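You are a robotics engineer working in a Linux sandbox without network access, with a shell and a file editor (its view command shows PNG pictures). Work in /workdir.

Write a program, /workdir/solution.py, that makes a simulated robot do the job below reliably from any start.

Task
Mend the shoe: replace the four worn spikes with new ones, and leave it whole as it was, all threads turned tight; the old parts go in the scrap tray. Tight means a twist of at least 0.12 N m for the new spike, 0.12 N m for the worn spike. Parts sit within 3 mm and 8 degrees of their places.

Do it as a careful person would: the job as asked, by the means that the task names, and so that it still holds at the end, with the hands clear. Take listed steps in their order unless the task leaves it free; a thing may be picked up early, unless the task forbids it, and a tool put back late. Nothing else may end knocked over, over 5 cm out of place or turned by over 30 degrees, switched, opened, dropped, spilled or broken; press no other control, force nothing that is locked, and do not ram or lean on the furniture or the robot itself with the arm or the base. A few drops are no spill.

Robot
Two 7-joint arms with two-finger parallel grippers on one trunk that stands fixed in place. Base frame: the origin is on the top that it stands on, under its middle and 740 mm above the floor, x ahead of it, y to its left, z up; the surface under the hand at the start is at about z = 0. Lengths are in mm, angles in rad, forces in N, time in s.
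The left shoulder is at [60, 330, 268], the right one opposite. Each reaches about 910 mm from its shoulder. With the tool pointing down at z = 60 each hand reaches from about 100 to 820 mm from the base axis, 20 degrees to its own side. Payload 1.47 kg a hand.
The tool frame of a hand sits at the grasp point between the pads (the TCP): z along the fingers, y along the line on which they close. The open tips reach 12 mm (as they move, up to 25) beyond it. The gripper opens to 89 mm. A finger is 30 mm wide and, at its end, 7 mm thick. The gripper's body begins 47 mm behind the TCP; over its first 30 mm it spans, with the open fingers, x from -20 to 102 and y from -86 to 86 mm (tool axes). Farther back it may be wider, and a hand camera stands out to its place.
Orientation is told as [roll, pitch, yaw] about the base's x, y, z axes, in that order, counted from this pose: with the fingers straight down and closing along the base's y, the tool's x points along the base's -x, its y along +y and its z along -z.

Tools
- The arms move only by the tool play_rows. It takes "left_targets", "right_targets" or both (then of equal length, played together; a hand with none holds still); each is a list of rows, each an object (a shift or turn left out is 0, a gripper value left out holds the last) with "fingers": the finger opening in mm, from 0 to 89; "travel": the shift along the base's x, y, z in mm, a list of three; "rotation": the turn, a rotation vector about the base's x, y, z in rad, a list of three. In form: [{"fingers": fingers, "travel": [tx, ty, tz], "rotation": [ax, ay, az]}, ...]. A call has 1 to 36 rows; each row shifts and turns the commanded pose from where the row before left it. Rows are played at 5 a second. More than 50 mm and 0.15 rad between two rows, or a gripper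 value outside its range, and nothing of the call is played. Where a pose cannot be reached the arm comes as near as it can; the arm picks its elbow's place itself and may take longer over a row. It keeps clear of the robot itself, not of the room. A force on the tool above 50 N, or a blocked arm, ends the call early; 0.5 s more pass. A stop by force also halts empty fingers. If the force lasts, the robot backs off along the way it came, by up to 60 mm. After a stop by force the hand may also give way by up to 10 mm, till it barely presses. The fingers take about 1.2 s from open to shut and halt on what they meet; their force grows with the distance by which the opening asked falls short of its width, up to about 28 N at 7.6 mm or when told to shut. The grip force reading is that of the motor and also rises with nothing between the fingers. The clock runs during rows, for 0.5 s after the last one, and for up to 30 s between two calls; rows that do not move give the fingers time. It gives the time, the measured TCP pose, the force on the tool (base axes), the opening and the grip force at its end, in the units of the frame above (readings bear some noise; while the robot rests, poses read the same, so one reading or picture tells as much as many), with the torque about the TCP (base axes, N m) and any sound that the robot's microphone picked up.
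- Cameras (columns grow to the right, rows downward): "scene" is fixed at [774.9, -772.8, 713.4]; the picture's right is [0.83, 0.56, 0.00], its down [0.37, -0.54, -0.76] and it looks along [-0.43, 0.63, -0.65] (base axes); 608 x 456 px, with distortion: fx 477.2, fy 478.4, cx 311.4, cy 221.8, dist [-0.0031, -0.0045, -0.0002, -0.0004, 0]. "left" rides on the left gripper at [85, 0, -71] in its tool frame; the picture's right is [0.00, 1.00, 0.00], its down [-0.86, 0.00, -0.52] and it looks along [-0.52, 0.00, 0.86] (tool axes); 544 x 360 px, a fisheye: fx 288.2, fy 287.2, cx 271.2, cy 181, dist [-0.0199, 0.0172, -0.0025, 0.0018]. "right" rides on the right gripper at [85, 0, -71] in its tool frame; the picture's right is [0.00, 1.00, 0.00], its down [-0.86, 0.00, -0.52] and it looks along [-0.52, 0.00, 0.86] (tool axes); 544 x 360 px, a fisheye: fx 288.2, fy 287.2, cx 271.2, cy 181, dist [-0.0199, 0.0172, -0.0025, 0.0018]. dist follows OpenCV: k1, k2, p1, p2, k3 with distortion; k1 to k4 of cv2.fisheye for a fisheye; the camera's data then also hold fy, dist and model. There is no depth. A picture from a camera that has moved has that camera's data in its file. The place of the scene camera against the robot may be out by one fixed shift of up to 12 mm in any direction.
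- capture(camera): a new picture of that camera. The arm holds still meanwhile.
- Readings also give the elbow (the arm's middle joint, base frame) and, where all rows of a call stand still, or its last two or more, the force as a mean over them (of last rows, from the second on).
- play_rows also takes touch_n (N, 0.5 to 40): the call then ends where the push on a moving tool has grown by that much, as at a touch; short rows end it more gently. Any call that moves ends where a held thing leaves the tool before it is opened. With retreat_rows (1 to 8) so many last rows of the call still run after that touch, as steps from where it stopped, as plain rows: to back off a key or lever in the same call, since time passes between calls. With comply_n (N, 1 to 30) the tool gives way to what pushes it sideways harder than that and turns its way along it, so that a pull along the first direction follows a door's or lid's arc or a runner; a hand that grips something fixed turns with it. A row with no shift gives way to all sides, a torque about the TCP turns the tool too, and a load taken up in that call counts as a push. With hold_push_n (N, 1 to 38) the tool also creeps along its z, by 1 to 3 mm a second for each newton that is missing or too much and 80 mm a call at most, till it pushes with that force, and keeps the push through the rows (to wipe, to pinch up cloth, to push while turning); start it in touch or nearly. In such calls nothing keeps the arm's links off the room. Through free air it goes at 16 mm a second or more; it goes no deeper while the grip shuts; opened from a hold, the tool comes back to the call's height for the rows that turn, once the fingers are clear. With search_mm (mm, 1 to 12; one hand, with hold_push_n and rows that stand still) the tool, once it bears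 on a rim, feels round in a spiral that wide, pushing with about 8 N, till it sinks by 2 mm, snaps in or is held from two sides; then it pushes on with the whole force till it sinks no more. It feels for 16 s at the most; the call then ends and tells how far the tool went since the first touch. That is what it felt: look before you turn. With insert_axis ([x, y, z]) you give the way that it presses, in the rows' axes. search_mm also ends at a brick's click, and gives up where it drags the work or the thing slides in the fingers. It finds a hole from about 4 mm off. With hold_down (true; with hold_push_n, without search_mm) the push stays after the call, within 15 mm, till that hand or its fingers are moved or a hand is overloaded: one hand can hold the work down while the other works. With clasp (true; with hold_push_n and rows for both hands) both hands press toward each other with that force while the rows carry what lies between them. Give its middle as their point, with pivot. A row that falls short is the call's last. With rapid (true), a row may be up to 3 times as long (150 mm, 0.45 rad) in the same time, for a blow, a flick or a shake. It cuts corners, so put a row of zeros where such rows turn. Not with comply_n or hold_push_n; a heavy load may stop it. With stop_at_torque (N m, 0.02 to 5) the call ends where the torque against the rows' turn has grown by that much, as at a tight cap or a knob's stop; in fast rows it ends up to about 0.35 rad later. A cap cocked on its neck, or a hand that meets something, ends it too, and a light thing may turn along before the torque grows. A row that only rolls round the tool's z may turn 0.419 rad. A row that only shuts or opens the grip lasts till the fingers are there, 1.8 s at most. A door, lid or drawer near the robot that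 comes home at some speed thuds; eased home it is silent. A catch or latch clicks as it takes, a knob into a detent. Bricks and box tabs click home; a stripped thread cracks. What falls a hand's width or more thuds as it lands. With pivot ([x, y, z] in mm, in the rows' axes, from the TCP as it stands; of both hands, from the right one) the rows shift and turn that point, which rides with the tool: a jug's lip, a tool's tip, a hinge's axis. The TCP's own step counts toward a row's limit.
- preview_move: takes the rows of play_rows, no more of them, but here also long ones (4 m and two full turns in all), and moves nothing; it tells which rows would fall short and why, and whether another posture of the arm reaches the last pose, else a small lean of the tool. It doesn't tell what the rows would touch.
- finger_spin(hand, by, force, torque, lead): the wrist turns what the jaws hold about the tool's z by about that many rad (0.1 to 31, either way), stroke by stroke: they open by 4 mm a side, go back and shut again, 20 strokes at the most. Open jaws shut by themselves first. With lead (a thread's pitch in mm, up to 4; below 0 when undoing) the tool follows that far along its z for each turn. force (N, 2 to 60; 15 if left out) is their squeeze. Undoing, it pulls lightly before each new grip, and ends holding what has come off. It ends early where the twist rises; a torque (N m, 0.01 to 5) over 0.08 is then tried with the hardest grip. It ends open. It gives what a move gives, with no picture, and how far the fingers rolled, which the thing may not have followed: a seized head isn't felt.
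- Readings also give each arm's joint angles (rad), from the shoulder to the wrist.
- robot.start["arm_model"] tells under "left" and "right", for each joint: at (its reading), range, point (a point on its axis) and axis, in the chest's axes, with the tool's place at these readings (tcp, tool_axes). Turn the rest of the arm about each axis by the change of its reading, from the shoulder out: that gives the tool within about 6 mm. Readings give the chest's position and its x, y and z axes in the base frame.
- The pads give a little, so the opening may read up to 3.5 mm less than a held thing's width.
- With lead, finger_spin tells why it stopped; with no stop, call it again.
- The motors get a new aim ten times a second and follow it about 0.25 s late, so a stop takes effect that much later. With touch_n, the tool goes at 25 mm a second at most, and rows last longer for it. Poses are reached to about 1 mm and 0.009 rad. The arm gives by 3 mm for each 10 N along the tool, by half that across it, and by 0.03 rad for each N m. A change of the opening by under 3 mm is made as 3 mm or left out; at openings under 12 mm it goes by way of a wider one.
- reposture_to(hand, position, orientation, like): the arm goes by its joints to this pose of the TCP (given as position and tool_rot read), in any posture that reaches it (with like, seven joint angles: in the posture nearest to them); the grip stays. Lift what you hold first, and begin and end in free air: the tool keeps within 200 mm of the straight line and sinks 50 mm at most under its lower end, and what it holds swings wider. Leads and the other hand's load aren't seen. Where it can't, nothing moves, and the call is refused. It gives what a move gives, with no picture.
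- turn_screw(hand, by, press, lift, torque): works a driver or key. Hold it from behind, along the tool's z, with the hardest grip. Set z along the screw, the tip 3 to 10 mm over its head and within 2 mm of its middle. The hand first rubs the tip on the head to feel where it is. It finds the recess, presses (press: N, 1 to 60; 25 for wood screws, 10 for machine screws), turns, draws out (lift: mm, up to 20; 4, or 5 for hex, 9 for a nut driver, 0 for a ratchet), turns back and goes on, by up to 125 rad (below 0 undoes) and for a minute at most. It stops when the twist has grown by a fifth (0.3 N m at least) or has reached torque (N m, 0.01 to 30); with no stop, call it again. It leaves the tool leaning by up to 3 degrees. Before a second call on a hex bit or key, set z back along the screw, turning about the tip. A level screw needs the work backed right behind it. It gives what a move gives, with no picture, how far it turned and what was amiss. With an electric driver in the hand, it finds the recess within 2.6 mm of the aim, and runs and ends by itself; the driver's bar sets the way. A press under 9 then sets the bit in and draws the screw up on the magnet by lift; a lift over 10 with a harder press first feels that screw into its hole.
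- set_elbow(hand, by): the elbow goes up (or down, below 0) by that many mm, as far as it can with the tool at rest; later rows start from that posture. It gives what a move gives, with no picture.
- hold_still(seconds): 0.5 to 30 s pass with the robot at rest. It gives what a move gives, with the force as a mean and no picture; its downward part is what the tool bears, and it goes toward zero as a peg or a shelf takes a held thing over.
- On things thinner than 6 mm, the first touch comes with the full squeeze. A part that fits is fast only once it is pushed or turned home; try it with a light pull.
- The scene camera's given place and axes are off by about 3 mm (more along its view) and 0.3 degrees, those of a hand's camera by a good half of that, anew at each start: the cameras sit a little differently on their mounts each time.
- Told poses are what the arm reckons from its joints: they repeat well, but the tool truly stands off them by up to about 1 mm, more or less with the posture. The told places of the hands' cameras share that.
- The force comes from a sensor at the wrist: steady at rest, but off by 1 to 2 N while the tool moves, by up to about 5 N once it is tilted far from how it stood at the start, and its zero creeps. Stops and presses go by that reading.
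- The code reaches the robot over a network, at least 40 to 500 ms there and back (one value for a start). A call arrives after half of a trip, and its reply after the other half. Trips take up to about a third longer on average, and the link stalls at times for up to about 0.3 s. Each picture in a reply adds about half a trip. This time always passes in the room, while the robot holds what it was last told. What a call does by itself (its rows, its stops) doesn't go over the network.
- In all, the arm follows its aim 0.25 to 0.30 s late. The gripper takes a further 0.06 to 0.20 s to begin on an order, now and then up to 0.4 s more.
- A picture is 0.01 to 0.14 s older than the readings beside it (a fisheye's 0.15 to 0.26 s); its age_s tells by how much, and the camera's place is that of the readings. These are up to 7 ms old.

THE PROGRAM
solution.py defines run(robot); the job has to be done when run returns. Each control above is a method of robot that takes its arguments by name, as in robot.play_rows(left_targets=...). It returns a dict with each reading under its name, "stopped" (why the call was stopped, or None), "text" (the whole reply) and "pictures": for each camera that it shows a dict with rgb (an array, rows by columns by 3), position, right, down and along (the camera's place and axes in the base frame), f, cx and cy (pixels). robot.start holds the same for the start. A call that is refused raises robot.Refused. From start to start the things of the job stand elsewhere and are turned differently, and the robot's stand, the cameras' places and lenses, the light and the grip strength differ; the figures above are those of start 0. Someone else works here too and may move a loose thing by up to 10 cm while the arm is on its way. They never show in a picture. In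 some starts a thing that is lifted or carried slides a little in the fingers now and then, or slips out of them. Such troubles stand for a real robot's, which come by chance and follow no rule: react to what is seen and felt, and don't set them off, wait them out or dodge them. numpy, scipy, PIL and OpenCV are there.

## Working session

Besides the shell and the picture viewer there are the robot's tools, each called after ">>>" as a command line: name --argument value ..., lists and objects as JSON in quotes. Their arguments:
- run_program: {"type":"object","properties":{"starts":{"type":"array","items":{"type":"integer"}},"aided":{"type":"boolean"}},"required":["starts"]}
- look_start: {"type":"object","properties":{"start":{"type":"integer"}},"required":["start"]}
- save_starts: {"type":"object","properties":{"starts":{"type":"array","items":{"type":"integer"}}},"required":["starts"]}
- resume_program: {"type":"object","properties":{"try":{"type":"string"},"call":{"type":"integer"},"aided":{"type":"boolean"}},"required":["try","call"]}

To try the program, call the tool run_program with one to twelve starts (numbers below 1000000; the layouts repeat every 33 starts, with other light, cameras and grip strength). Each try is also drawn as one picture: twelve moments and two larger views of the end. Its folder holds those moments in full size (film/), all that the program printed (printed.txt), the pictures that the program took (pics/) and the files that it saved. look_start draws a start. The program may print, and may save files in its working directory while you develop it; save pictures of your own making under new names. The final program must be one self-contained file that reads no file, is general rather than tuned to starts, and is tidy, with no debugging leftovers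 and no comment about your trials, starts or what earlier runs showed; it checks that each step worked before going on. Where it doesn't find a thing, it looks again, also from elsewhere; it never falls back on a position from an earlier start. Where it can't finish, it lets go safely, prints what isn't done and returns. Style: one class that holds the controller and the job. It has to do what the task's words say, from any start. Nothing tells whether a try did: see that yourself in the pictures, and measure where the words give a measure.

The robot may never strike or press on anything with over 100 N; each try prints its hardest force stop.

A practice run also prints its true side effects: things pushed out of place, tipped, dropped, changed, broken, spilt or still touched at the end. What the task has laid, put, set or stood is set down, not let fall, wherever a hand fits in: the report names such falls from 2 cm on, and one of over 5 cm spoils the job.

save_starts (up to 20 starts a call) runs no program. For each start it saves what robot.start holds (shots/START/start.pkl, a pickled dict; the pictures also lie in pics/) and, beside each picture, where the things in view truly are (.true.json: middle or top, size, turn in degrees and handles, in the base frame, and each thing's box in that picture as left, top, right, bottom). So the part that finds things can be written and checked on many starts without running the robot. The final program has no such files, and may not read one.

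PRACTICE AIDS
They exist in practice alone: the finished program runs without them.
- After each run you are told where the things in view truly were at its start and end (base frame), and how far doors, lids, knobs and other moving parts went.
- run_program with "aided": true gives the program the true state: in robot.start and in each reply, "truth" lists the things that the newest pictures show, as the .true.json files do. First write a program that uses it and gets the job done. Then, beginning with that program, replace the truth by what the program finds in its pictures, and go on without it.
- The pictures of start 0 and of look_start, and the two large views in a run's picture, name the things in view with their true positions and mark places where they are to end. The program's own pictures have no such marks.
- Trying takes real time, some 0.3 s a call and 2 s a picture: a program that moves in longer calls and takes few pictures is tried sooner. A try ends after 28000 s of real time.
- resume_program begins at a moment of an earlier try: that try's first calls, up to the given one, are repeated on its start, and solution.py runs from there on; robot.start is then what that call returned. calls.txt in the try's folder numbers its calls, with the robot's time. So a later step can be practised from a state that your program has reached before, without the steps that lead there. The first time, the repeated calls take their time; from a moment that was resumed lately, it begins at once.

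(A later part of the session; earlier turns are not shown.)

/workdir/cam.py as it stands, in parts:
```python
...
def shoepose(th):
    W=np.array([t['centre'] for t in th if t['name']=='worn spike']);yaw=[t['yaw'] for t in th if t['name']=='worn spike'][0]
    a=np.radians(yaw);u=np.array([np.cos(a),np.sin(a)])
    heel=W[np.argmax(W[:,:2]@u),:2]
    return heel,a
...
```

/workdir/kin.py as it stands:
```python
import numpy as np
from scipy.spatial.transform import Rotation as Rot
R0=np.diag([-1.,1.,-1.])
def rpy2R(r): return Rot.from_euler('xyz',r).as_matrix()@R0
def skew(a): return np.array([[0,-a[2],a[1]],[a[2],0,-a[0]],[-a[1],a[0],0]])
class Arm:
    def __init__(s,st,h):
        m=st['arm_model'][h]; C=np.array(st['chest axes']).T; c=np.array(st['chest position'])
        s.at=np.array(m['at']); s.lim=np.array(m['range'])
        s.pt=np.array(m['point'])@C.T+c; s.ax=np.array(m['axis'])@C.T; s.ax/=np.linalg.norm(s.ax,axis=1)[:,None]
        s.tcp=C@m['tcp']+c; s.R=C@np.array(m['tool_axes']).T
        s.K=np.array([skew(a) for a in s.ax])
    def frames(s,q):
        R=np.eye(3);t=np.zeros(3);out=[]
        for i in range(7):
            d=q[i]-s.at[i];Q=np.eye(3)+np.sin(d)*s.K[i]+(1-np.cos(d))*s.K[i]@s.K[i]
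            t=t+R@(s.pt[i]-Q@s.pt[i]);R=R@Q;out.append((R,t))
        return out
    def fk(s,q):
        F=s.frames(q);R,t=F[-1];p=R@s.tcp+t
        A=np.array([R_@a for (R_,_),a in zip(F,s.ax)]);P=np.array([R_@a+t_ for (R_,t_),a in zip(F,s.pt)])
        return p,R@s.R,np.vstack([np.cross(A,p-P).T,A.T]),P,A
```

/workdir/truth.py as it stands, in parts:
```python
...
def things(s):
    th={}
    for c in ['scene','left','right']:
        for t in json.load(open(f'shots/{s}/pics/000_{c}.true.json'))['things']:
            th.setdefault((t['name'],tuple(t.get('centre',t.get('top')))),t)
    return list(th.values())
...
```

```bash
cd /workdir; cat > t1.py <<'EOF'
import pickle,numpy as np
from kin import *
st=pickle.load(open('shots/0/start.pkl','rb'));A=Arm(st,'right')
for run in ['010','012']:
    L=pickle.load(open(f'runs/{run}_start0/log.pkl','rb'))
    for (t0,a),(t1,b) in zip(L,L[1:]):
        qa=np.array(a['right_joint angles']);qb=np.array(b['right_joint angles'])
        if abs(qa[6]-qb[6])<1: continue
        pa,Ra=A.fk(qa)[:2];pb,Rb=A.fk(qb)[:2];rv=Rot.from_matrix(Rb@Ra.T).as_rotvec()
        out=[]
        for n in (8,15,30,200):
            q=qa.copy()
            for k in range(1,n+1):
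                p=pa+(pb-pa)*k/n;R=Rot.from_rotvec(rv*k/n).as_matrix()@Ra
                for it in range(3):
                    pp,RR,J=A.fk(q)[:3];e=np.r_[p-pp,Rot.from_matrix(R@RR.T).as_rotvec()]
                    q=q+np.linalg.pinv(J)@e
            out.append(np.round((q-qa)[1],3))
        print(run,t1[:32].ljust(32),'dq',np.round(qb-qa,2),'q2',round((qb-qa)[1],3),out,round(b['time']-a['time'],1))
EOF
python t1.py
```

```text
010 move [ 470.3 -338.9  190. ]      dq [-0.1   0.16 -0.08  0.01  0.09 -0.16  2.19] q2 0.164 [np.float64(0.175), np.float64(0.177), np.float64(0.178), np.float64(0.179)] 4.0
010 turn -2.1 {'hold_push_n': 5, 'pi dq [-0.14  0.35 -0.12  0.03  0.2  -0.34  1.99] q2 0.351 [np.float64(0.197), np.float64(0.2), np.float64(0.201), np.float64(0.202)] 3.7
010 move [ 473.3 -338.9  177. ]      dq [ 0.1  -0.26  0.08 -0.02 -0.15  0.24 -2.01] q2 -0.257 [np.float64(-0.266), np.float64(-0.264), np.float64(-0.263), np.float64(-0.262)] 4.2
010 turn -2.1 {'hold_push_n': 5, 'pi dq [-0.14  0.39 -0.11  0.03  0.22 -0.36  1.98] q2 0.389 [np.float64(0.238), np.float64(0.241), np.float64(0.243), np.float64(0.244)] 3.8
010 undo                             dq [ 0.14 -0.37  0.11 -0.04 -0.22  0.34 -2.67] q2 -0.368 [np.float64(-0.376), np.float64(-0.372), np.float64(-0.369), np.float64(-0.367)] 4.7
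010 turn -2.1 {'hold_push_n': 5, 'pi dq [-0.14  0.43 -0.1   0.03  0.27 -0.37  1.93] q2 0.433 [np.float64(0.292), np.float64(0.295), np.float64(0.298), np.float64(0.299)] 3.7
010 move [ 470.3 -336.9  177. ]      dq [ 0.13 -0.35  0.08 -0.03 -0.22  0.31 -1.94] q2 -0.352 [np.float64(-0.351), np.float64(-0.348), np.float64(-0.346), np.float64(-0.344)] 3.9
010 turn -2.1 {'hold_push_n': 5, 'pi dq [-0.16  0.46 -0.08  0.04  0.3  -0.38  1.9 ] q2 0.459 [np.float64(0.329), np.float64(0.334), np.float64(0.336), np.float64(0.339)] 3.7
010 move [ 471.3 -338.9  177. ]      dq [ 0.14 -0.39  0.05 -0.04 -0.26  0.31 -1.93] q2 -0.389 [np.float64(-0.393), np.float64(-0.39), np.float64(-0.388), np.float64(-0.386)] 4.2
010 turn -2.1 {'hold_push_n': 5, 'pi dq [-0.17  0.49 -0.06  0.05  0.34 -0.39  1.86] q2 0.487 [np.float64(0.364), np.float64(0.369), np.float64(0.372), np.float64(0.375)] 3.8
010 undo                             dq [ 0.17 -0.5   0.07 -0.05 -0.36  0.4  -2.55] q2 -0.502 [np.float64(-0.528), np.float64(-0.522), np.float64(-0.518), np.float64(-0.515)] 4.9
010 turn -2.1 {'hold_push_n': 5, 'pi dq [-0.25  0.56  0.06  0.15  0.26 -0.44  1.94] q2 0.559 [np.float64(0.448), np.float64(0.451), np.float64(0.453), np.float64(0.455)] 3.7
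010 undo                             dq [ 0.32 -0.57 -0.08 -0.22 -0.25  0.53 -2.63] q2 -0.566 [np.float64(-0.584), np.float64(-0.58), np.float64(-0.578), np.float64(-0.575)] 4.7
010 turn -2.1 {'hold_push_n': 5, 'pi dq [-0.36  0.63  0.23  0.23  0.18 -0.49  2.03] q2 0.632 [np.float64(0.547), np.float64(0.549), np.float64(0.549), np.float64(0.55)] 3.7
010 undo                             dq [ 0.5  -0.64 -0.27 -0.36 -0.16  0.66 -2.7 ] q2 -0.645 [np.float64(-0.647), np.float64(-0.647), np.float64(-0.647), np.float64(-0.646)] 4.7
012 move [ 470.3 -338.9  190. ]      dq [-0.08  0.14 -0.07  0.01  0.07 -0.14  1.9 ] q2 0.136 [np.float64(0.147), np.float64(0.149), np.float64(0.149), np.float64(0.15)] 3.5
012 turn -2.1/8 {'hold_push_n': 4}   dq [-0.14  0.34 -0.11  0.04  0.19 -0.33  2.01] q2 0.345 [np.float64(0.196), np.float64(0.199), np.float64(0.2), np.float64(0.201)] 2.4
012 move [ 469.3 -338.7  170.5]      dq [ 0.09 -0.24  0.08 -0.01 -0.14  0.23 -2.06] q2 -0.241 [np.float64(-0.244), np.float64(-0.242), np.float64(-0.241), np.float64(-0.24)] 3.9
012 turn -2.1/14 {'stop_at_torque':  dq [-0.1   0.23 -0.08  0.02  0.13 -0.23  2.02] q2 0.234 [np.float64(0.233), np.float64(0.236), np.float64(0.237), np.float64(0.239)] 3.5
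012 move [ 469.3 -338.7  166.3]      dq [ 0.09 -0.25  0.08 -0.02 -0.13  0.22 -2.03] q2 -0.248 [np.float64(-0.253), np.float64(-0.251), np.float64(-0.25), np.float64(-0.249)] 3.7
012 turn -2.1/14 {'stop_at_torque':  dq [-0.09  0.22 -0.07  0.02  0.12 -0.21  1.83] q2 0.222 [np.float64(0.211), np.float64(0.213), np.float64(0.214), np.float64(0.215)] 3.5
012 move [ 469.3 -338.7  165.6]      dq [ 0.06 -0.14  0.04 -0.02 -0.07  0.13 -1.05] q2 -0.136 [np.float64(-0.132), np.float64(-0.131), np.float64(-0.131), np.float64(-0.131)] 2.4
012 move [ 381.4 -215.2  206.5]      dq [-0.01  0.3   0.06  0.24  0.28 -0.3   1.72] q2 0.298 [np.float64(0.295), np.float64(0.299), np.float64(0.301), np.float64(0.304)] 2.9
```

```bash
cd /workdir; cat > t2.py <<'EOF'
import pickle,numpy as np,cv2,os
from cam import *; from truth import things
S=sorted(map(int,os.listdir('shots')))
tiles=[]
cls={'o':[], 'w':[], 't':[], 'b':[], 'g':[]}
for s in S:
    st=pickle.load(open(f'shots/{s}/start.pkl','rb'));th=things(s)
    for cn,c in st['pictures'].items():
        im=c['rgb'].astype(np.float32)
        hsv=cv2.cvtColor(im/255,cv2.COLOR_RGB2HSV)
        m=(hsv[...,1]<0.4)&(hsv[...,2]>0.15)&(hsv[...,2]<0.9)
        g=np.median(im[m]/im[m].mean(1,keepdims=True),0)
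        cls['g'].append(np.r_[g,np.median(hsv[...,2])])
        tj=json.load(open(f'shots/{s}/pics/000_{cn}.true.json'))['things']
        for t in tj:
            if 'box' not in t: continue
            k={'new spike':'o','worn spike':'w','scrap tray':'t','spike block':'b'}.get(t['name'])
            if not k: continue
            l,tp,r,b=t['box'];cx,cy=(l+r)/2,(tp+b)/2;w,h=(r-l)*.25,(b-tp)*.25
            P=im[max(0,int(cy-h)):int(cy+h)+1,max(0,int(cx-w)):int(cx+w)+1].reshape(-1,3)
            if len(P)<4: continue
            v=np.median(P,0)
            a=cv2.cvtColor((v/255).reshape(1,1,3).astype(np.float32),cv2.COLOR_RGB2HSV)[0,0]
            bb=cv2.cvtColor((v/g/255).reshape(1,1,3).astype(np.float32),cv2.COLOR_RGB2HSV)[0,0]
            a[0]=(a[0]+180)%360-180;bb[0]=(bb[0]+180)%360-180
            cls[k].append(np.r_[a,bb])
np.set_printoptions(precision=2,suppress=True,linewidth=150)
for k,v in cls.items():
    print(k,len(v));print(np.percentile(np.array(v),[2,10,25,50,75,90,98],axis=0).T)
EOF
python t2.py
```

```text
o 982
[[ -60.     17.29   18.     18.78   19.7    20.73   45.  ]
 [   0.03    0.25    0.75    0.78    0.8     0.82    0.85]
 [   0.37    0.48    0.58    0.69    0.78    0.88    0.95]
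 [-140.59   17.29   18.25   18.91   19.56   20.33   35.98]
 [   0.02    0.24    0.75    0.77    0.79    0.8     0.83]
 [   0.37    0.46    0.56    0.68    0.77    0.85    0.94]]
w 531
[[ -85.     28.57   31.44   33.13   34.8    37.06   40.  ]
 [   0.04    0.16    0.37    0.41    0.44    0.47    0.51]
 [   0.3     0.36    0.41    0.48    0.53    0.59    0.66]
 [-144.77   29.01   32.86   33.74   34.72   35.83   38.56]
 [   0.02    0.09    0.36    0.38    0.4     0.41    0.42]
 [   0.29    0.35    0.4     0.46    0.52    0.58    0.66]]
t 123
[[-123.36    0.59    3.07    4.65    8.16   30.     60.  ]
 [   0.03    0.06    0.19    0.53    0.64    0.69    0.72]
 [   0.2     0.26    0.43    0.57    0.71    0.8     0.91]
 [-149.43 -138.17    0.19    3.18    4.04    7.11   42.63]
 [   0.02    0.03    0.09    0.51    0.63    0.67    0.69]
 [   0.19    0.26    0.42    0.57    0.68    0.79    0.89]]
b 104
[[   0.9    26.67   28.91   30.45   32.02   33.49   36.29]
 [   0.04    0.28    0.37    0.43    0.47    0.51    0.54]
 [   0.32    0.43    0.5     0.57    0.64    0.68    0.74]
 [-130.23   27.36   29.89   31.11   31.85   32.77   34.15]
 [   0.02    0.27    0.33    0.39    0.43    0.45    0.46]
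 [   0.3     0.43    0.48    0.56    0.61    0.65    0.7 ]]
g 135
[[0.96 0.98 1.   1.03 1.05 1.08 1.11]
 [0.98 0.99 0.99 1.   1.01 1.01 1.02]
 [0.88 0.92 0.95 0.97 0.99 1.02 1.04]
 [0.33 0.36 0.4  0.45 0.48 0.54 0.6 ]]
```

```bash
cd /workdir; cat > t3.py <<'EOF'
import pickle,numpy as np,cv2,os,sys
def colours(rgb):
    im=cv2.GaussianBlur(rgb.astype(np.float32)/255,(0,0),0.6)
    hsv=cv2.cvtColor(im,cv2.COLOR_RGB2HSV)
    grey=(hsv[...,1]<0.3)&(hsv[...,2]>0.15)&(hsv[...,2]<0.9)
    g=np.median(im[grey]/im[grey].mean(1,keepdims=True),0)
    h,s,v=cv2.split(cv2.cvtColor((im/g).astype(np.float32),cv2.COLOR_RGB2HSV))
    h=(h+180)%360-180
    return dict(orange=(h>11)&(h<27)&(s>0.58)&(v>0.12), red=(h>-10)&(h<=11)&(s>0.35)&(v>0.1), tan=(h>=24)&(h<45)&(s>0.25)&(s<=0.58)&(v>0.12))
def paint(rgb):
    m=colours(rgb);o=(cv2.cvtColor(rgb,cv2.COLOR_RGB2GRAY)[...,None]*[.7,.7,.7]).astype(np.uint8)
    o[m['orange']]=(0,255,255);o[m['red']]=(255,0,255);o[m['tan']]=(0,200,0)
    return cv2.resize(o,(608,int(o.shape[0]*608/o.shape[1])))
if __name__=='__main__':
  T=[]
  for a in sys.argv[1:]:
    if a.endswith('pkl'): rgb=pickle.load(open(a,'rb'))['pic']['rgb']
    else:
        s,c=a.split(':');rgb=pickle.load(open(f'shots/{s}/start.pkl','rb'))['pictures'][c]['rgb']
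    p=paint(rgb);T.append(np.pad(p,((0,456-p.shape[0]),(0,0),(0,0))))
  cv2.imwrite('v/a.png',np.vstack([np.hstack(T[i:i+3]) for i in range(0,len(T),3)]))
EOF
python t3.py 0:scene 13:scene 29:scene 28:scene 22:scene 0:right runs/004_start0/a3.pkl runs/004_start0/a6.pkl runs/006_start0/d0.pkl
```

```text
(no output)
```

View /workdir/v/a.png

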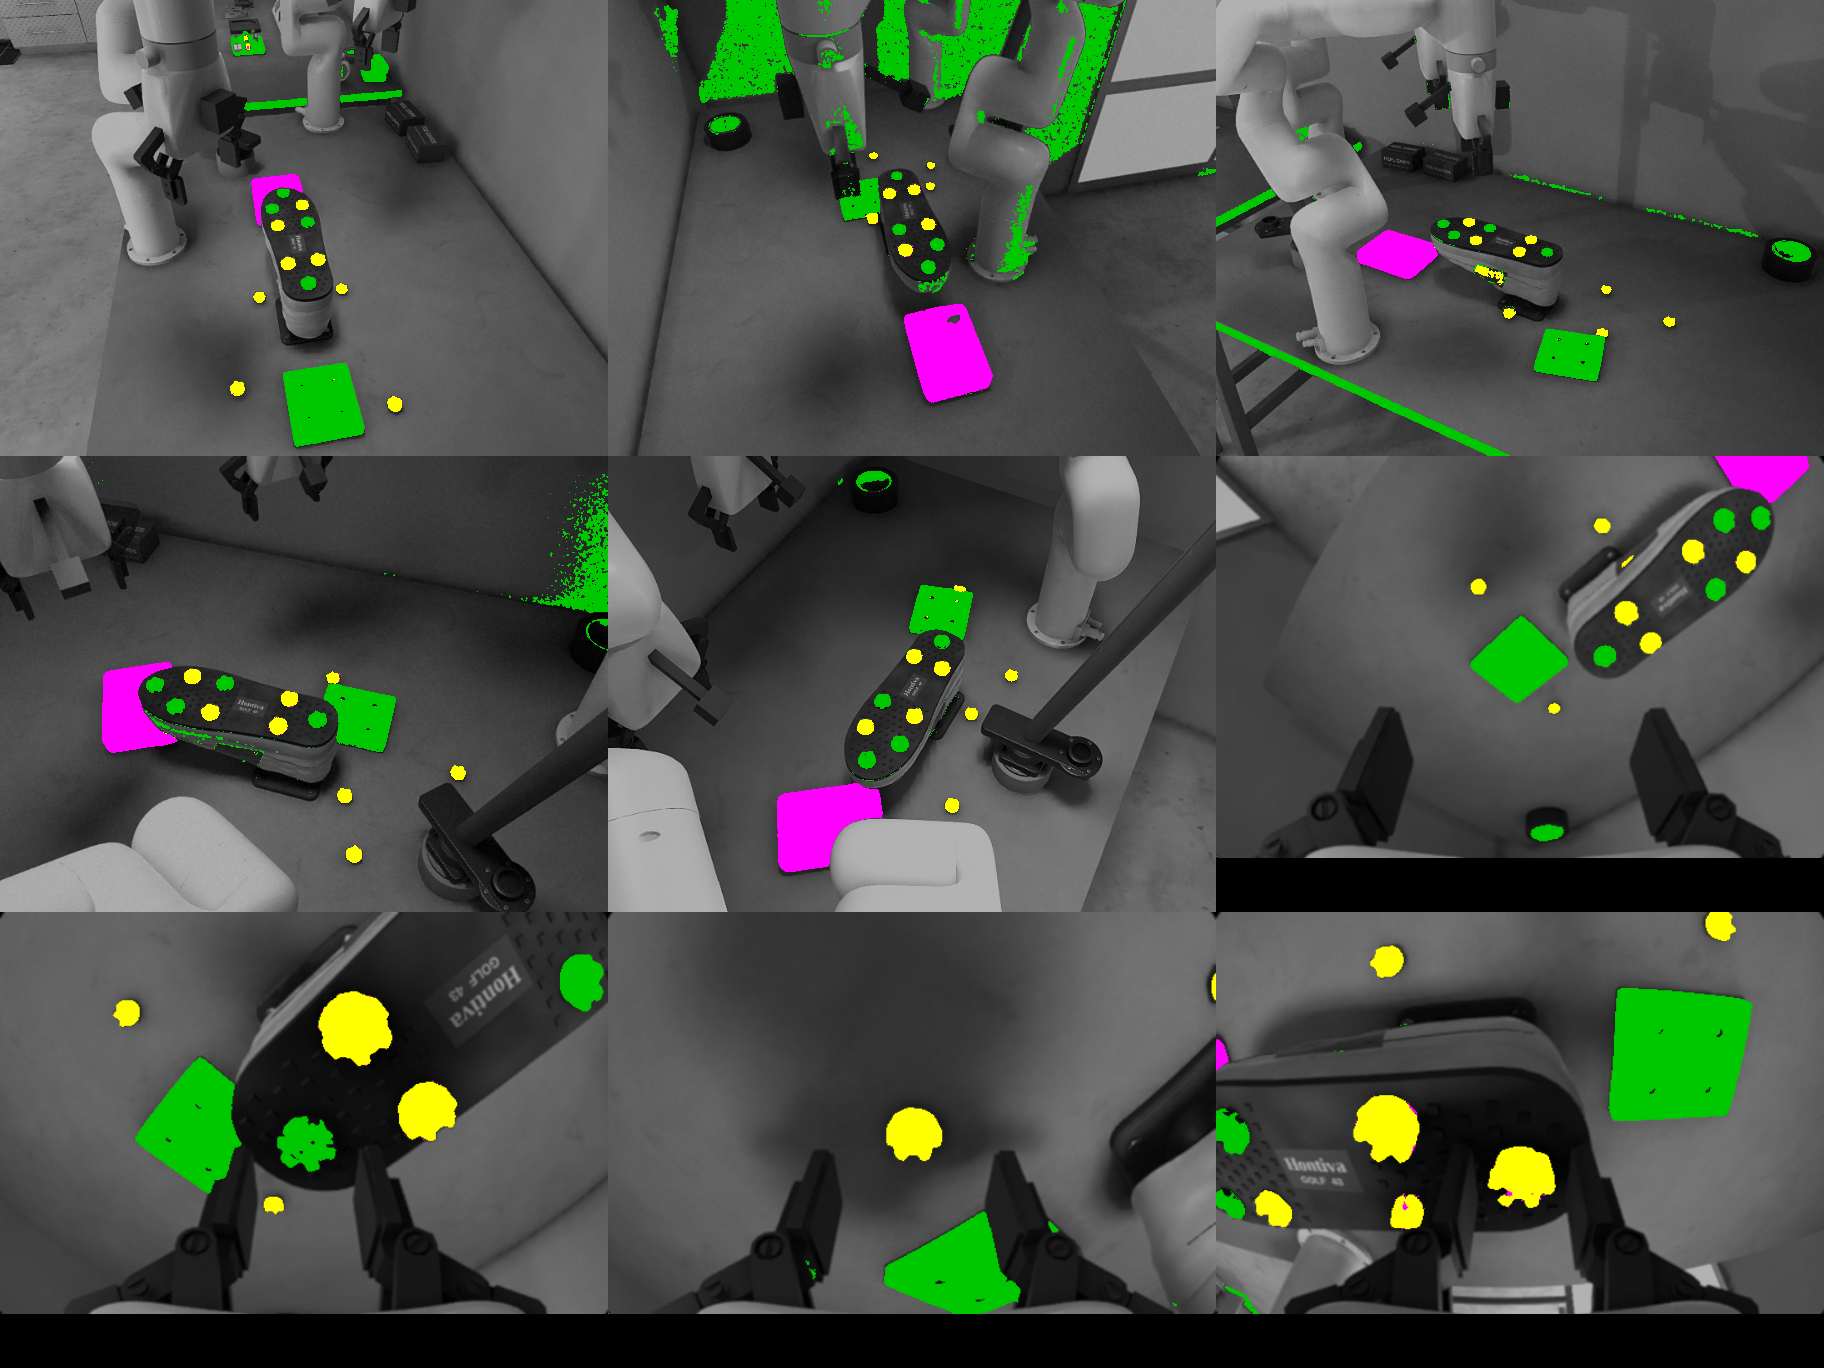

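```bash
cd /workdir; cat > t4.py <<'EOF'
import pickle,numpy as np,os
from cam import *; from truth import things
np.set_printoptions(precision=2,suppress=True,linewidth=150)
S0=np.array([(0,0),(-50,-26),(-50,25),(-150,-31),(-150,25),(-202,-35),(-202,24),(-248,-7)],float)
acc=[];L=[];T=[];Bk=[]
for s in range(33):
    th=things(s);o,a=shoepose(th)
    P=np.array([t['centre'] for t in th if 'spike' in t['name'] and t['name']!='spike block' and t['centre'][2]>100],float)
    M=np.array([[np.cos(a),-np.sin(a)],[np.sin(a),np.cos(a)]])
    Q=(P[:,:2]-o)@M
    if len(Q)==8:
        Q=Q[[np.argmin(np.linalg.norm(Q-x,axis=1)) for x in S0]];acc.append(Q-Q.mean(0))
    for t in th:
        if 'centre' not in t: continue
        p=np.r_[(np.array(t['centre'][:2])-o)@M,t['centre'][2]]
        if t['name']=='new spike' and p[2]<100: L.append(p)
        if t['name']=='scrap tray': T.append(np.r_[p,t['yaw']-np.degrees(a)])
        if t['name']=='spike block': Bk.append(np.r_[p,t['yaw']-np.degrees(a)])
m=np.mean(acc,0);print(len(acc),m-m[0],np.std(acc,0).max())
for n,X in (('loose',L),('tray',T),('block',Bk)): print(n,len(X),np.min(X,0),np.median(X,0),np.max(X,0))
st=pickle.load(open('shots/0/start.pkl','rb'))
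print(np.array(st['arm_model']['right']['range']).T,np.array(st['arm_model']['left']['range']).T)
print(np.array([pickle.load(open(f'shots/{s}/start.pkl','rb'))['left_joint angles'] for s in (0,5,13,25)]))
print(np.array([pickle.load(open(f'shots/{s}/start.pkl','rb'))['right_joint angles'] for s in (0,5,13,25)]))
L=pickle.load(open('runs/011_start0/log.pkl','rb'))
print({o['stopped'] for t,o in L})
EOF
python t4.py
```

```text
33 [[   0.      0.  ]
 [ -49.94  -25.9 ]
 [ -49.94   25.02]
 [-149.92  -31.1 ]
 [-149.96   25.26]
 [-201.79  -34.89]
 [-201.92   24.23]
 [-247.91   -6.8 ]] 0.3963884793486091
loose 132 [-219.2  -186.68    7.  ] [ 54.09 -31.82   7.  ] [258.09 212.84  11.  ]
tray 30 [-392.44  -54.45   15.   -284.  ] [-325.98   -3.89   15.     32.  ] [-284.96   33.23   15.    239.  ]
block 27 [  30.41 -119.5     8.    -31.  ] [132.94  -2.83   8.     0.  ] [169.71 122.33   8.    34.  ]
[[-3.05 -2.02 -3.05 -0.05 -3.05 -1.66 -3.05]
 [ 3.05  2.06  3.05  3.16  3.05  3.11  3.05]] [[-3.05 -2.02 -3.05 -0.05 -3.05 -1.66 -3.05]
 [ 3.05  2.06  3.05  3.16  3.05  3.11  3.05]]
[[ 0.71  0.02  0.09  1.53 -0.    1.59 -2.34]
 [ 0.84  0.12  0.05  1.6  -0.01  1.42 -2.25]
 [-0.8  -0.53  0.28  1.99  0.14  1.66  2.6 ]
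 [-0.92 -0.73  0.37  2.17  0.25  1.67  2.53]]
[[-0.99 -0.56  0.47  2.07  0.24  1.58  2.56]
 [-0.9  -0.77  0.43  2.27  0.29  1.6   2.57]
 [ 0.9  -0.01  0.08  1.51  0.    1.64 -2.15]
 [ 0.73  0.03  0.08  1.53 -0.    1.58 -2.33]]
{None, 'stopped in row 10 (right hand): the torque grew by the amount asked; the commanded pose is now the measured one', 'stopped in row 2 (right hand): it sank and bears again, or is held from two sides; the commanded pose is now the measured one', "stopped in row 10 (right hand): the force on the tool changed by as much as was asked; the commanded pose now lies on the row's line, as far along as the tool got"}
```

```bash
mkdir -p /workdir/src; cd /workdir/src; cat > a_geometry.py <<'EOF'
"""Replace the worn spikes of a shoe that stands sole up on a cobbler's last.

Lengths are in mm and angles in rad. A pose is a 4 x 4 matrix in the robot's base frame unless
its name says otherwise. A step that goes wrong raises RuntimeError; the job then backs off,
looks again and takes up whatever is left to do.
"""
from collections import Counter
from itertools import combinations, permutations, product
from types import SimpleNamespace as Record

import cv2
import numpy as np
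from scipy.optimize import least_squares
from scipy.spatial.transform import Rotation

HANDS = ("left", "right")
UP = np.array([0.0, 0.0, 1.0])
FINGERS_DOWN = np.diag([-1.0, 1.0, -1.0, 1.0])

# The shoe, in its own frame: the origin is on the bench under the heel socket, x points to the heel.
SOCKETS = np.array([(0, 0), (-50, -25.9), (-50, 25), (-150, -31.1), (-150, 25.2), (-201.8, -34.9),
                    (-201.9, 24.2), (-247.9, -6.8)])
SOLE = 139.0            # height of the treads and of the sockets' mouths
SEATED = 141.0          # height of the middle of a spike that is screwed home
# Solids are upright rounded boxes: x, y, angle, half length, half width, rounding, bottom, top.
SHOE = np.array([(x, y, 0, 0, 0, radius, bottom, SOLE) for x, y, radius, bottom in (
    (-238, -6, 32, 95), (-215, -6, 43, 82), (-185, -4, 51, 70), (-160, -3, 52, 58), (-130, -2, 48, 45),
    (-100, -1, 44, 28), (-70, -1, 42, 10), (-42, -1, 42, 10), (-15, -1, 42, 20))])
FOOT_PLATE = np.array([(-43, 0, 0, 45, 45, 8, 0, 10)])
BENCH = np.array([(-115, 62, 0, 715, 428, 0, -50, 0)])
KEEP_OUT = np.array([(0, 965, 0, 2000, 500, 0, 0, 2000), (1075, 0, 0, 500, 2000, 0, 0, 2000),
                     (-655, 435, 0, 185, 65, 10, 0, 90), (440, 400, 0, 0, 0, 90, 0, 80),
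                     (-1450, 0, 0, 500, 2000, 0, 0, 200)])

# The loose things. A spike's frame sits in the middle of its disc, z points from stem to prongs.
TRAY_SIZE, TRAY_FLOOR = (160, 120, 30), 4.0
BLOCK_SIZE = (120, 110, 16)
SPIKE_RADIUS, STEM_END = 12.5, 7.0
PRONG_TOP = {"new": 7.5, "worn": 5.0}

# Turning and gripping.
PITCH = 3.0             # of the thread
STROKE = 2 * np.pi / 3  # one turn of the wrist; two prongs on, so that the pads meet the same faces
SNUG, TIGHT = 0.10, 0.17  # N m; the job asks for 0.12
OPEN = 36.0             # finger opening round a spike
TIP = 25.0              # how far the fingertips reach beyond the TCP when they hold a spike
BITE = 2.5              # how far they reach beyond the middle of the disc
HOVER = 60.0
PITCHES = np.radians([0, 10, -10, 20, -20, 28, -28, 35, -35, 42, 50, 57])

# The robot: capsules (link, end, end, radius) of the right arm from its shoulder with all joints at
# zero, balls (x, y, z, radius, margin) of the hand in the tool frame, and the stand between the arms.
ARM_CAPSULES = (
    (0, (0, 0, -235), (0, 0, -120), 48), (0, (-45, 0, -240), (-80, 0, -240), 23),
    (1, (0, 0, -85), (0, 0, -20), 47), (1, (0, -10, 0), (0, 30, 0), 52),
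    (2, (0, 75, 0), (0, 75, 105), 52), (2, (0, 38, 108), (0, 0, 110), 50), (2, (0, 0, 150), (0, 0, 200), 47),
    (3, (17, 0, 227), (40, 0, 262), 46), (3, (52, -15, 293), (52, 15, 293), 47),
    (4, (52, -65, 293), (-20, -65, 365), 47), (4, (-22, -32, 367), (-25, 0, 370), 45),
    (4, (-25, 0, 405), (-25, 0, 480), 42), (5, (-25, -18, 510), (-25, -55, 570), 42),
    (5, (-25, -55, 602), (-25, -55, 635), 42), (6, (-25, 0, 635), (-101, 0, 625), 46),
    (6, (-101, 0, 657), (-101, 0, 720), 43))
HAND_BALLS = np.array(
    [(x, side * (OPEN / 2 + 3.5), z, 3.5, 1) for side in (1, -1) for x in (-11.5, 0, 11.5) for z in (20.5, 12)]
    + [(x, side * (OPEN / 2 + 5), z, 9, 3) for side in (1, -1) for x in (-7, 7) for z in (0, -14)]
    + [(0, side * y, z, radius, 6) for side in (1, -1) for y, z, radius in (
        (35, -27, 17), (47, -40, 17), (62, -55, 17), (56, -80, 17), (32, -69, 25), (26, -98, 32), (52, -142, 13))]
    + [(-46, y, z, 20, 6) for y in (-8, 8) for z in (-87, -110)]
    + [(0, 0, -69, 25, 6), (0, 0, -122, 42, 6), (0, 0, -148, 42, 6), (88, 0, -78, 21, 6), (66, 0, -92, 11, 6),
       (48, 0, -103, 11, 6)])
LINK_MARGIN = 14.0
STAND = np.array([(0, 0, 0, 0, 0, 46, 0, 72), (-24, 0, 0, 76, 15, 20, 68, 106)])
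MAST = np.array([(-0.225 * (z - 95), 0, z, 21) for z in range(110, 900, 22)])
LENS = np.array([85.0, 0.0, -71.0])


# ---------------------------------------------------------------------------------------------- geometry

def pose_at(position=(0, 0, 0), turn=(0, 0, 0)):
    """The pose with this position and this rotation vector."""
    pose = np.eye(4)
    pose[:3, :3] = Rotation.from_rotvec(turn).as_matrix()
    pose[:3, 3] = position
    return pose


def tool_pose(position, yaw, pitch=0.0, roll=0.0):
    """Fingers down, then leant about the closing line (positive lifts the camera) and across it."""
    return pose_at(position, yaw * UP) @ pose_at(turn=(roll, pitch, 0)) @ FINGERS_DOWN


def shifted(pose, shift):
    return pose_at(shift) @ pose


def backed(pose, distance):
    """The pose drawn back along its own z."""
    return pose @ pose_at(-distance * UP)


def rolled(pose, angle):
    """A tool that points down, turned anticlockwise as seen from above."""
    return pose @ pose_at(turn=-angle * UP)


def carry(pose, points):
    return np.asarray(points, float) @ pose[:3, :3].T + pose[:3, 3]


def unit(vectors):
    return vectors / np.linalg.norm(vectors, axis=-1, keepdims=True)


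def distance(a, b):
    return np.linalg.norm(np.asarray(a) - b, axis=-1)


def wrapped(angle):
    return (angle + np.pi) % (2 * np.pi) - np.pi


def heading(pose):
    return np.arctan2(pose[1, 0], pose[0, 0])


def tilt(pose):
    return np.arccos(np.clip(pose[2, 2], -1, 1))


def difference(goal, pose):
    """Shift and rotation vector, in base axes, from poses to goals."""
    turn = goal[..., :3, :3] @ np.swapaxes(pose[..., :3, :3], -1, -2)
    return goal[..., :3, 3] - pose[..., :3, 3], Rotation.from_matrix(turn).as_rotvec()


def placed(solids, pose):
    """Solids given in an upright frame, in the base frame."""
    solids = np.array(solids, float)
    solids[:, :2] = solids[:, :2] @ pose[:2, :2].T + pose[:2, 3]
    solids[:, 2] += heading(pose)
    return solids


def outline_distance(points, solid):
    """Signed distance of points from a solid's ground plan."""
    x, y, angle, length, width, rounding = map(float, solid[:6])
    cos, sin = float(np.cos(angle)), float(np.sin(angle))
    dx, dy = points[..., 0] - x, points[..., 1] - y
    u, v = np.abs(cos * dx + sin * dy) - length, np.abs(cos * dy - sin * dx) - width
    return np.sqrt(np.maximum(u, 0) ** 2 + np.maximum(v, 0) ** 2) + np.minimum(np.maximum(u, v), 0) - rounding


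def solid_distance(points, solids):
    """Signed distance of points from the nearest solid; only meant for the first 120 mm."""
    flat = np.asarray(points, np.float32).reshape(-1, 3)
    nearest = np.full(len(flat), 120, np.float32)
    for top in set(solids[:, 7]):
        low = np.flatnonzero(flat[:, 2] < top + 120)
        some, best = flat[low], nearest[low]
        for solid in solids[solids[:, 7] == top]:
            side = outline_distance(some, solid)
            end = np.maximum(float(solid[6]) - some[:, 2], some[:, 2] - float(top))
            outside = np.sqrt(np.maximum(side, 0) ** 2 + np.maximum(end, 0) ** 2)
            best = np.minimum(best, outside + np.minimum(np.maximum(side, end), 0))
        nearest[low] = best
    return nearest.reshape(np.shape(points)[:-1])


def ball_distance(points, balls):
    """Distance of points from the nearest of some balls (x, y, z, radius)."""
    flat, centres = np.asarray(points, np.float32).reshape(-1, 3), balls[:, :3].astype(np.float32)
    squared = (flat ** 2).sum(1)[:, None] + (centres ** 2).sum(1) - 2 * flat @ centres.T
    return (np.sqrt(np.maximum(squared, 0)) - balls[:, 3].astype(np.float32)).min(1).reshape(np.shape(points)[:-1])


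# -------------------------------------------------------------------------------------------- kinematics

def model_arm(start, hand):
    """The arm's joints as twists, and its body as balls that ride on its links."""
    told = start["arm_model"][hand]
    chest = pose_at(start["chest position"])
    chest[:3, :3] = np.transpose(start["chest axes"])
    points, axes = carry(chest, told["point"]), unit(np.array(told["axis"]) @ chest[:3, :3].T)
    twists = np.zeros((7, 4, 4))
    twists[:, :3, :3] = np.cross(np.eye(3), axes[:, None])
    twists[:, :3, 3] = np.cross(points, axes)
    tool = pose_at(told["tcp"])
    tool[:3, :3] = np.transpose(told["tool_axes"])
    arm = Record(at=np.array(told["at"]), limits=np.transpose(told["range"]), points=points, axes=axes,
                 twists=twists, squares=twists @ twists, tool=chest @ tool, shoulder=points[0])
    from_zero = np.linalg.inv(link_poses(arm, np.zeros((1, 7)))[0])
    mirror = (1, -1 if hand == "left" else 1, 1)
    balls = [(link, *carry(from_zero[link], arm.shoulder + centre * mirror), radius, LINK_MARGIN)
             for link, a, b, radius in ARM_CAPSULES for centre in np.linspace(a, b, int(distance(a, b) / 40) + 2)]
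    balls = np.array(balls + [(7, *carry(arm.tool, ball[:3]), *ball[3:]) for ball in HAND_BALLS])
    arm.link, arm.radius, arm.margin = balls[:, 0].astype(int), balls[:, 4], balls[:, 5]
    arm.centres = np.c_[balls[:, 1:4], np.ones(len(balls))]
    apart = arm.link[:, None] - arm.link
    arm.pairs = np.nonzero((apart >= 4) | (apart >= 2) & (arm.link[:, None] == 7) & (arm.radius[:, None] == 21))
    return arm


def link_poses(arm, joints):
    """How each of the eight links is displaced, for rows of joint angles."""
    angles = (joints - arm.at)[:, :, None, None]
    steps = np.eye(4) + np.sin(angles) * arm.twists + (1 - np.cos(angles)) * arm.squares
    links = np.empty((len(joints), 8, 4, 4))
    links[:, 0] = np.eye(4)
    for joint in range(7):
        links[:, joint + 1] = links[:, joint] @ steps[:, joint]
    return links


def tool_poses(arm, joints):
    return link_poses(arm, joints)[:, 7] @ arm.tool


def ball_centres(arm, joints):
    links = link_poses(arm, joints)
    return np.concatenate([links[:, link, :3] @ arm.centres[arm.link == link].T for link in range(8)], 2).swapaxes(1, 2)


def reach(arm, joints, goals, steps):
    """Least joint motion toward the goals, as the robot itself follows rows; also tells which got there."""
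    lever = 200.0
    for step in range(steps + 1):
        links = link_poses(arm, joints)
        tool = links[:, 7] @ arm.tool
        shift, turn = difference(goals, tool)
        error = np.c_[shift, lever * turn]
        if step == steps:
            return joints, np.linalg.norm(error, axis=1) < 1.5
        axes = np.einsum("njab,jb->nja", links[:, :7, :3, :3], arm.axes)
        points = np.einsum("njab,jb->nja", links[:, :7, :3, :3], arm.points) + links[:, :7, :3, 3]
        rates = np.concatenate([np.cross(axes, tool[:, None, :3, 3] - points), lever * axes], 2)
        change = (rates @ np.linalg.solve(rates.swapaxes(1, 2) @ rates + 25 * np.eye(6), error[..., None]))[..., 0]
        joints = joints + change / np.maximum(1, np.abs(change).max(1, keepdims=True) / 0.5)


def seed_postures(arm, goals, present):
    """First guesses for each goal: the present posture, and the elbow up, inward and outward."""
    toward = goals[:, :3, 3] - 200 * goals[:, :3, 2] - arm.shoulder
    bearing = np.arctan2(toward[:, 1], toward[:, 0])
    shapes = np.array([(0, 0, 0, 2, 0, 1.2, 0)] + [side * np.array(shape) + (0, 0, 0, 2.1, 0, 1.3, 0)
                      for side in (1, -1) for shape in ((0.7, -0.5, -0.6, 0, -0.4, 0, 0), (1.4, -0.9, -1.1, 0, -0.9, 0, 0),
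                                                        (-1.4, -0.9, 1.1, 0, 0.9, 0, 0), (2.2, -1.2, -1.3, 0, -1.2, 0, 0))])
    shapes[5:, 1] *= -1
    seeds = np.repeat(shapes[None], len(goals), 0)
    seeds[:, :, 0] += np.sign(arm.axes[0, 2]) * bearing[:, None]
    return np.concatenate([np.broadcast_to(present, (len(goals), 1, 7)), seeds], 1)
EOF
cd /workdir; python - <<'EOF'
import sys,pickle,numpy as np
sys.path.insert(0,'src')
from a_geometry import *
np.set_printoptions(precision=2,suppress=True,linewidth=150)
st=pickle.load(open('shots/0/start.pkl','rb'))
for h in HANDS:
    A=model_arm(st,h);q=np.array([st[h+'_joint angles']])
    print(tool_poses(A,q)[0,:3,3],st[h+'_position'],len(A.link),len(A.pairs[0]),A.shoulder)
    L=link_poses(A,np.zeros((1,7)))[0]
    print(np.array([L[i,:3,:3]@A.axes[i] for i in range(7)]))
    for qq in ([0,0,0,2,0,1.2,0],[0,0.5,0,2,0,1.2,0],[0.5,0,0,2,0,1.2,0]):
        T=tool_poses(A,np.array([qq],float))[0];print(qq,T[:3,3]-A.shoulder,T[:3,2])
EOF
```

```text
[391.83 -10.17 397.  ] [391.6, -10.5, 396.3] 90 1398 [ 59.97 329.99 268.1 ]
[[ 0.  0. -1.]
 [ 0.  1.  0.]
 [ 0.  0. -1.]
 [ 0.  1. -0.]
 [ 0.  0. -1.]
 [ 0.  1. -0.]
 [ 0. -0. -1.]]
[0, 0, 0, 2, 0, 1.2, 0] [457.73  -0.05 -29.81] [-0.06  0.   -1.  ]
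[0, 0.5, 0, 2, 0, 1.2, 0] [ 387.41   -0.04 -245.61] [-0.53  0.   -0.85]
[0.5, 0, 0, 2, 0, 1.2, 0] [ 401.67 -219.5   -29.81] [-0.05  0.03 -1.  ]
[ 376.5  -434.65  373.08] [376.5, -433.9, 372.7] 90 1398 [  59.83 -330.01  268.1 ]
[[ 0.  0.  1.]
 [ 0.  1.  0.]
 [ 0. -0.  1.]
 [ 0.  1. -0.]
 [ 0. -0.  1.]
 [ 0.  1.  0.]
 [ 0. -0.  1.]]
[0, 0, 0, 2, 0, 1.2, 0] [457.62  -0.15 -29.92] [-0.06 -0.   -1.  ]
[0, 0.5, 0, 2, 0, 1.2, 0] [ 387.26   -0.14 -245.66] [-0.53 -0.   -0.85]
[0.5, 0, 0, 2, 0, 1.2, 0] [401.67 219.27 -29.92] [-0.05 -0.03 -1.  ]
```

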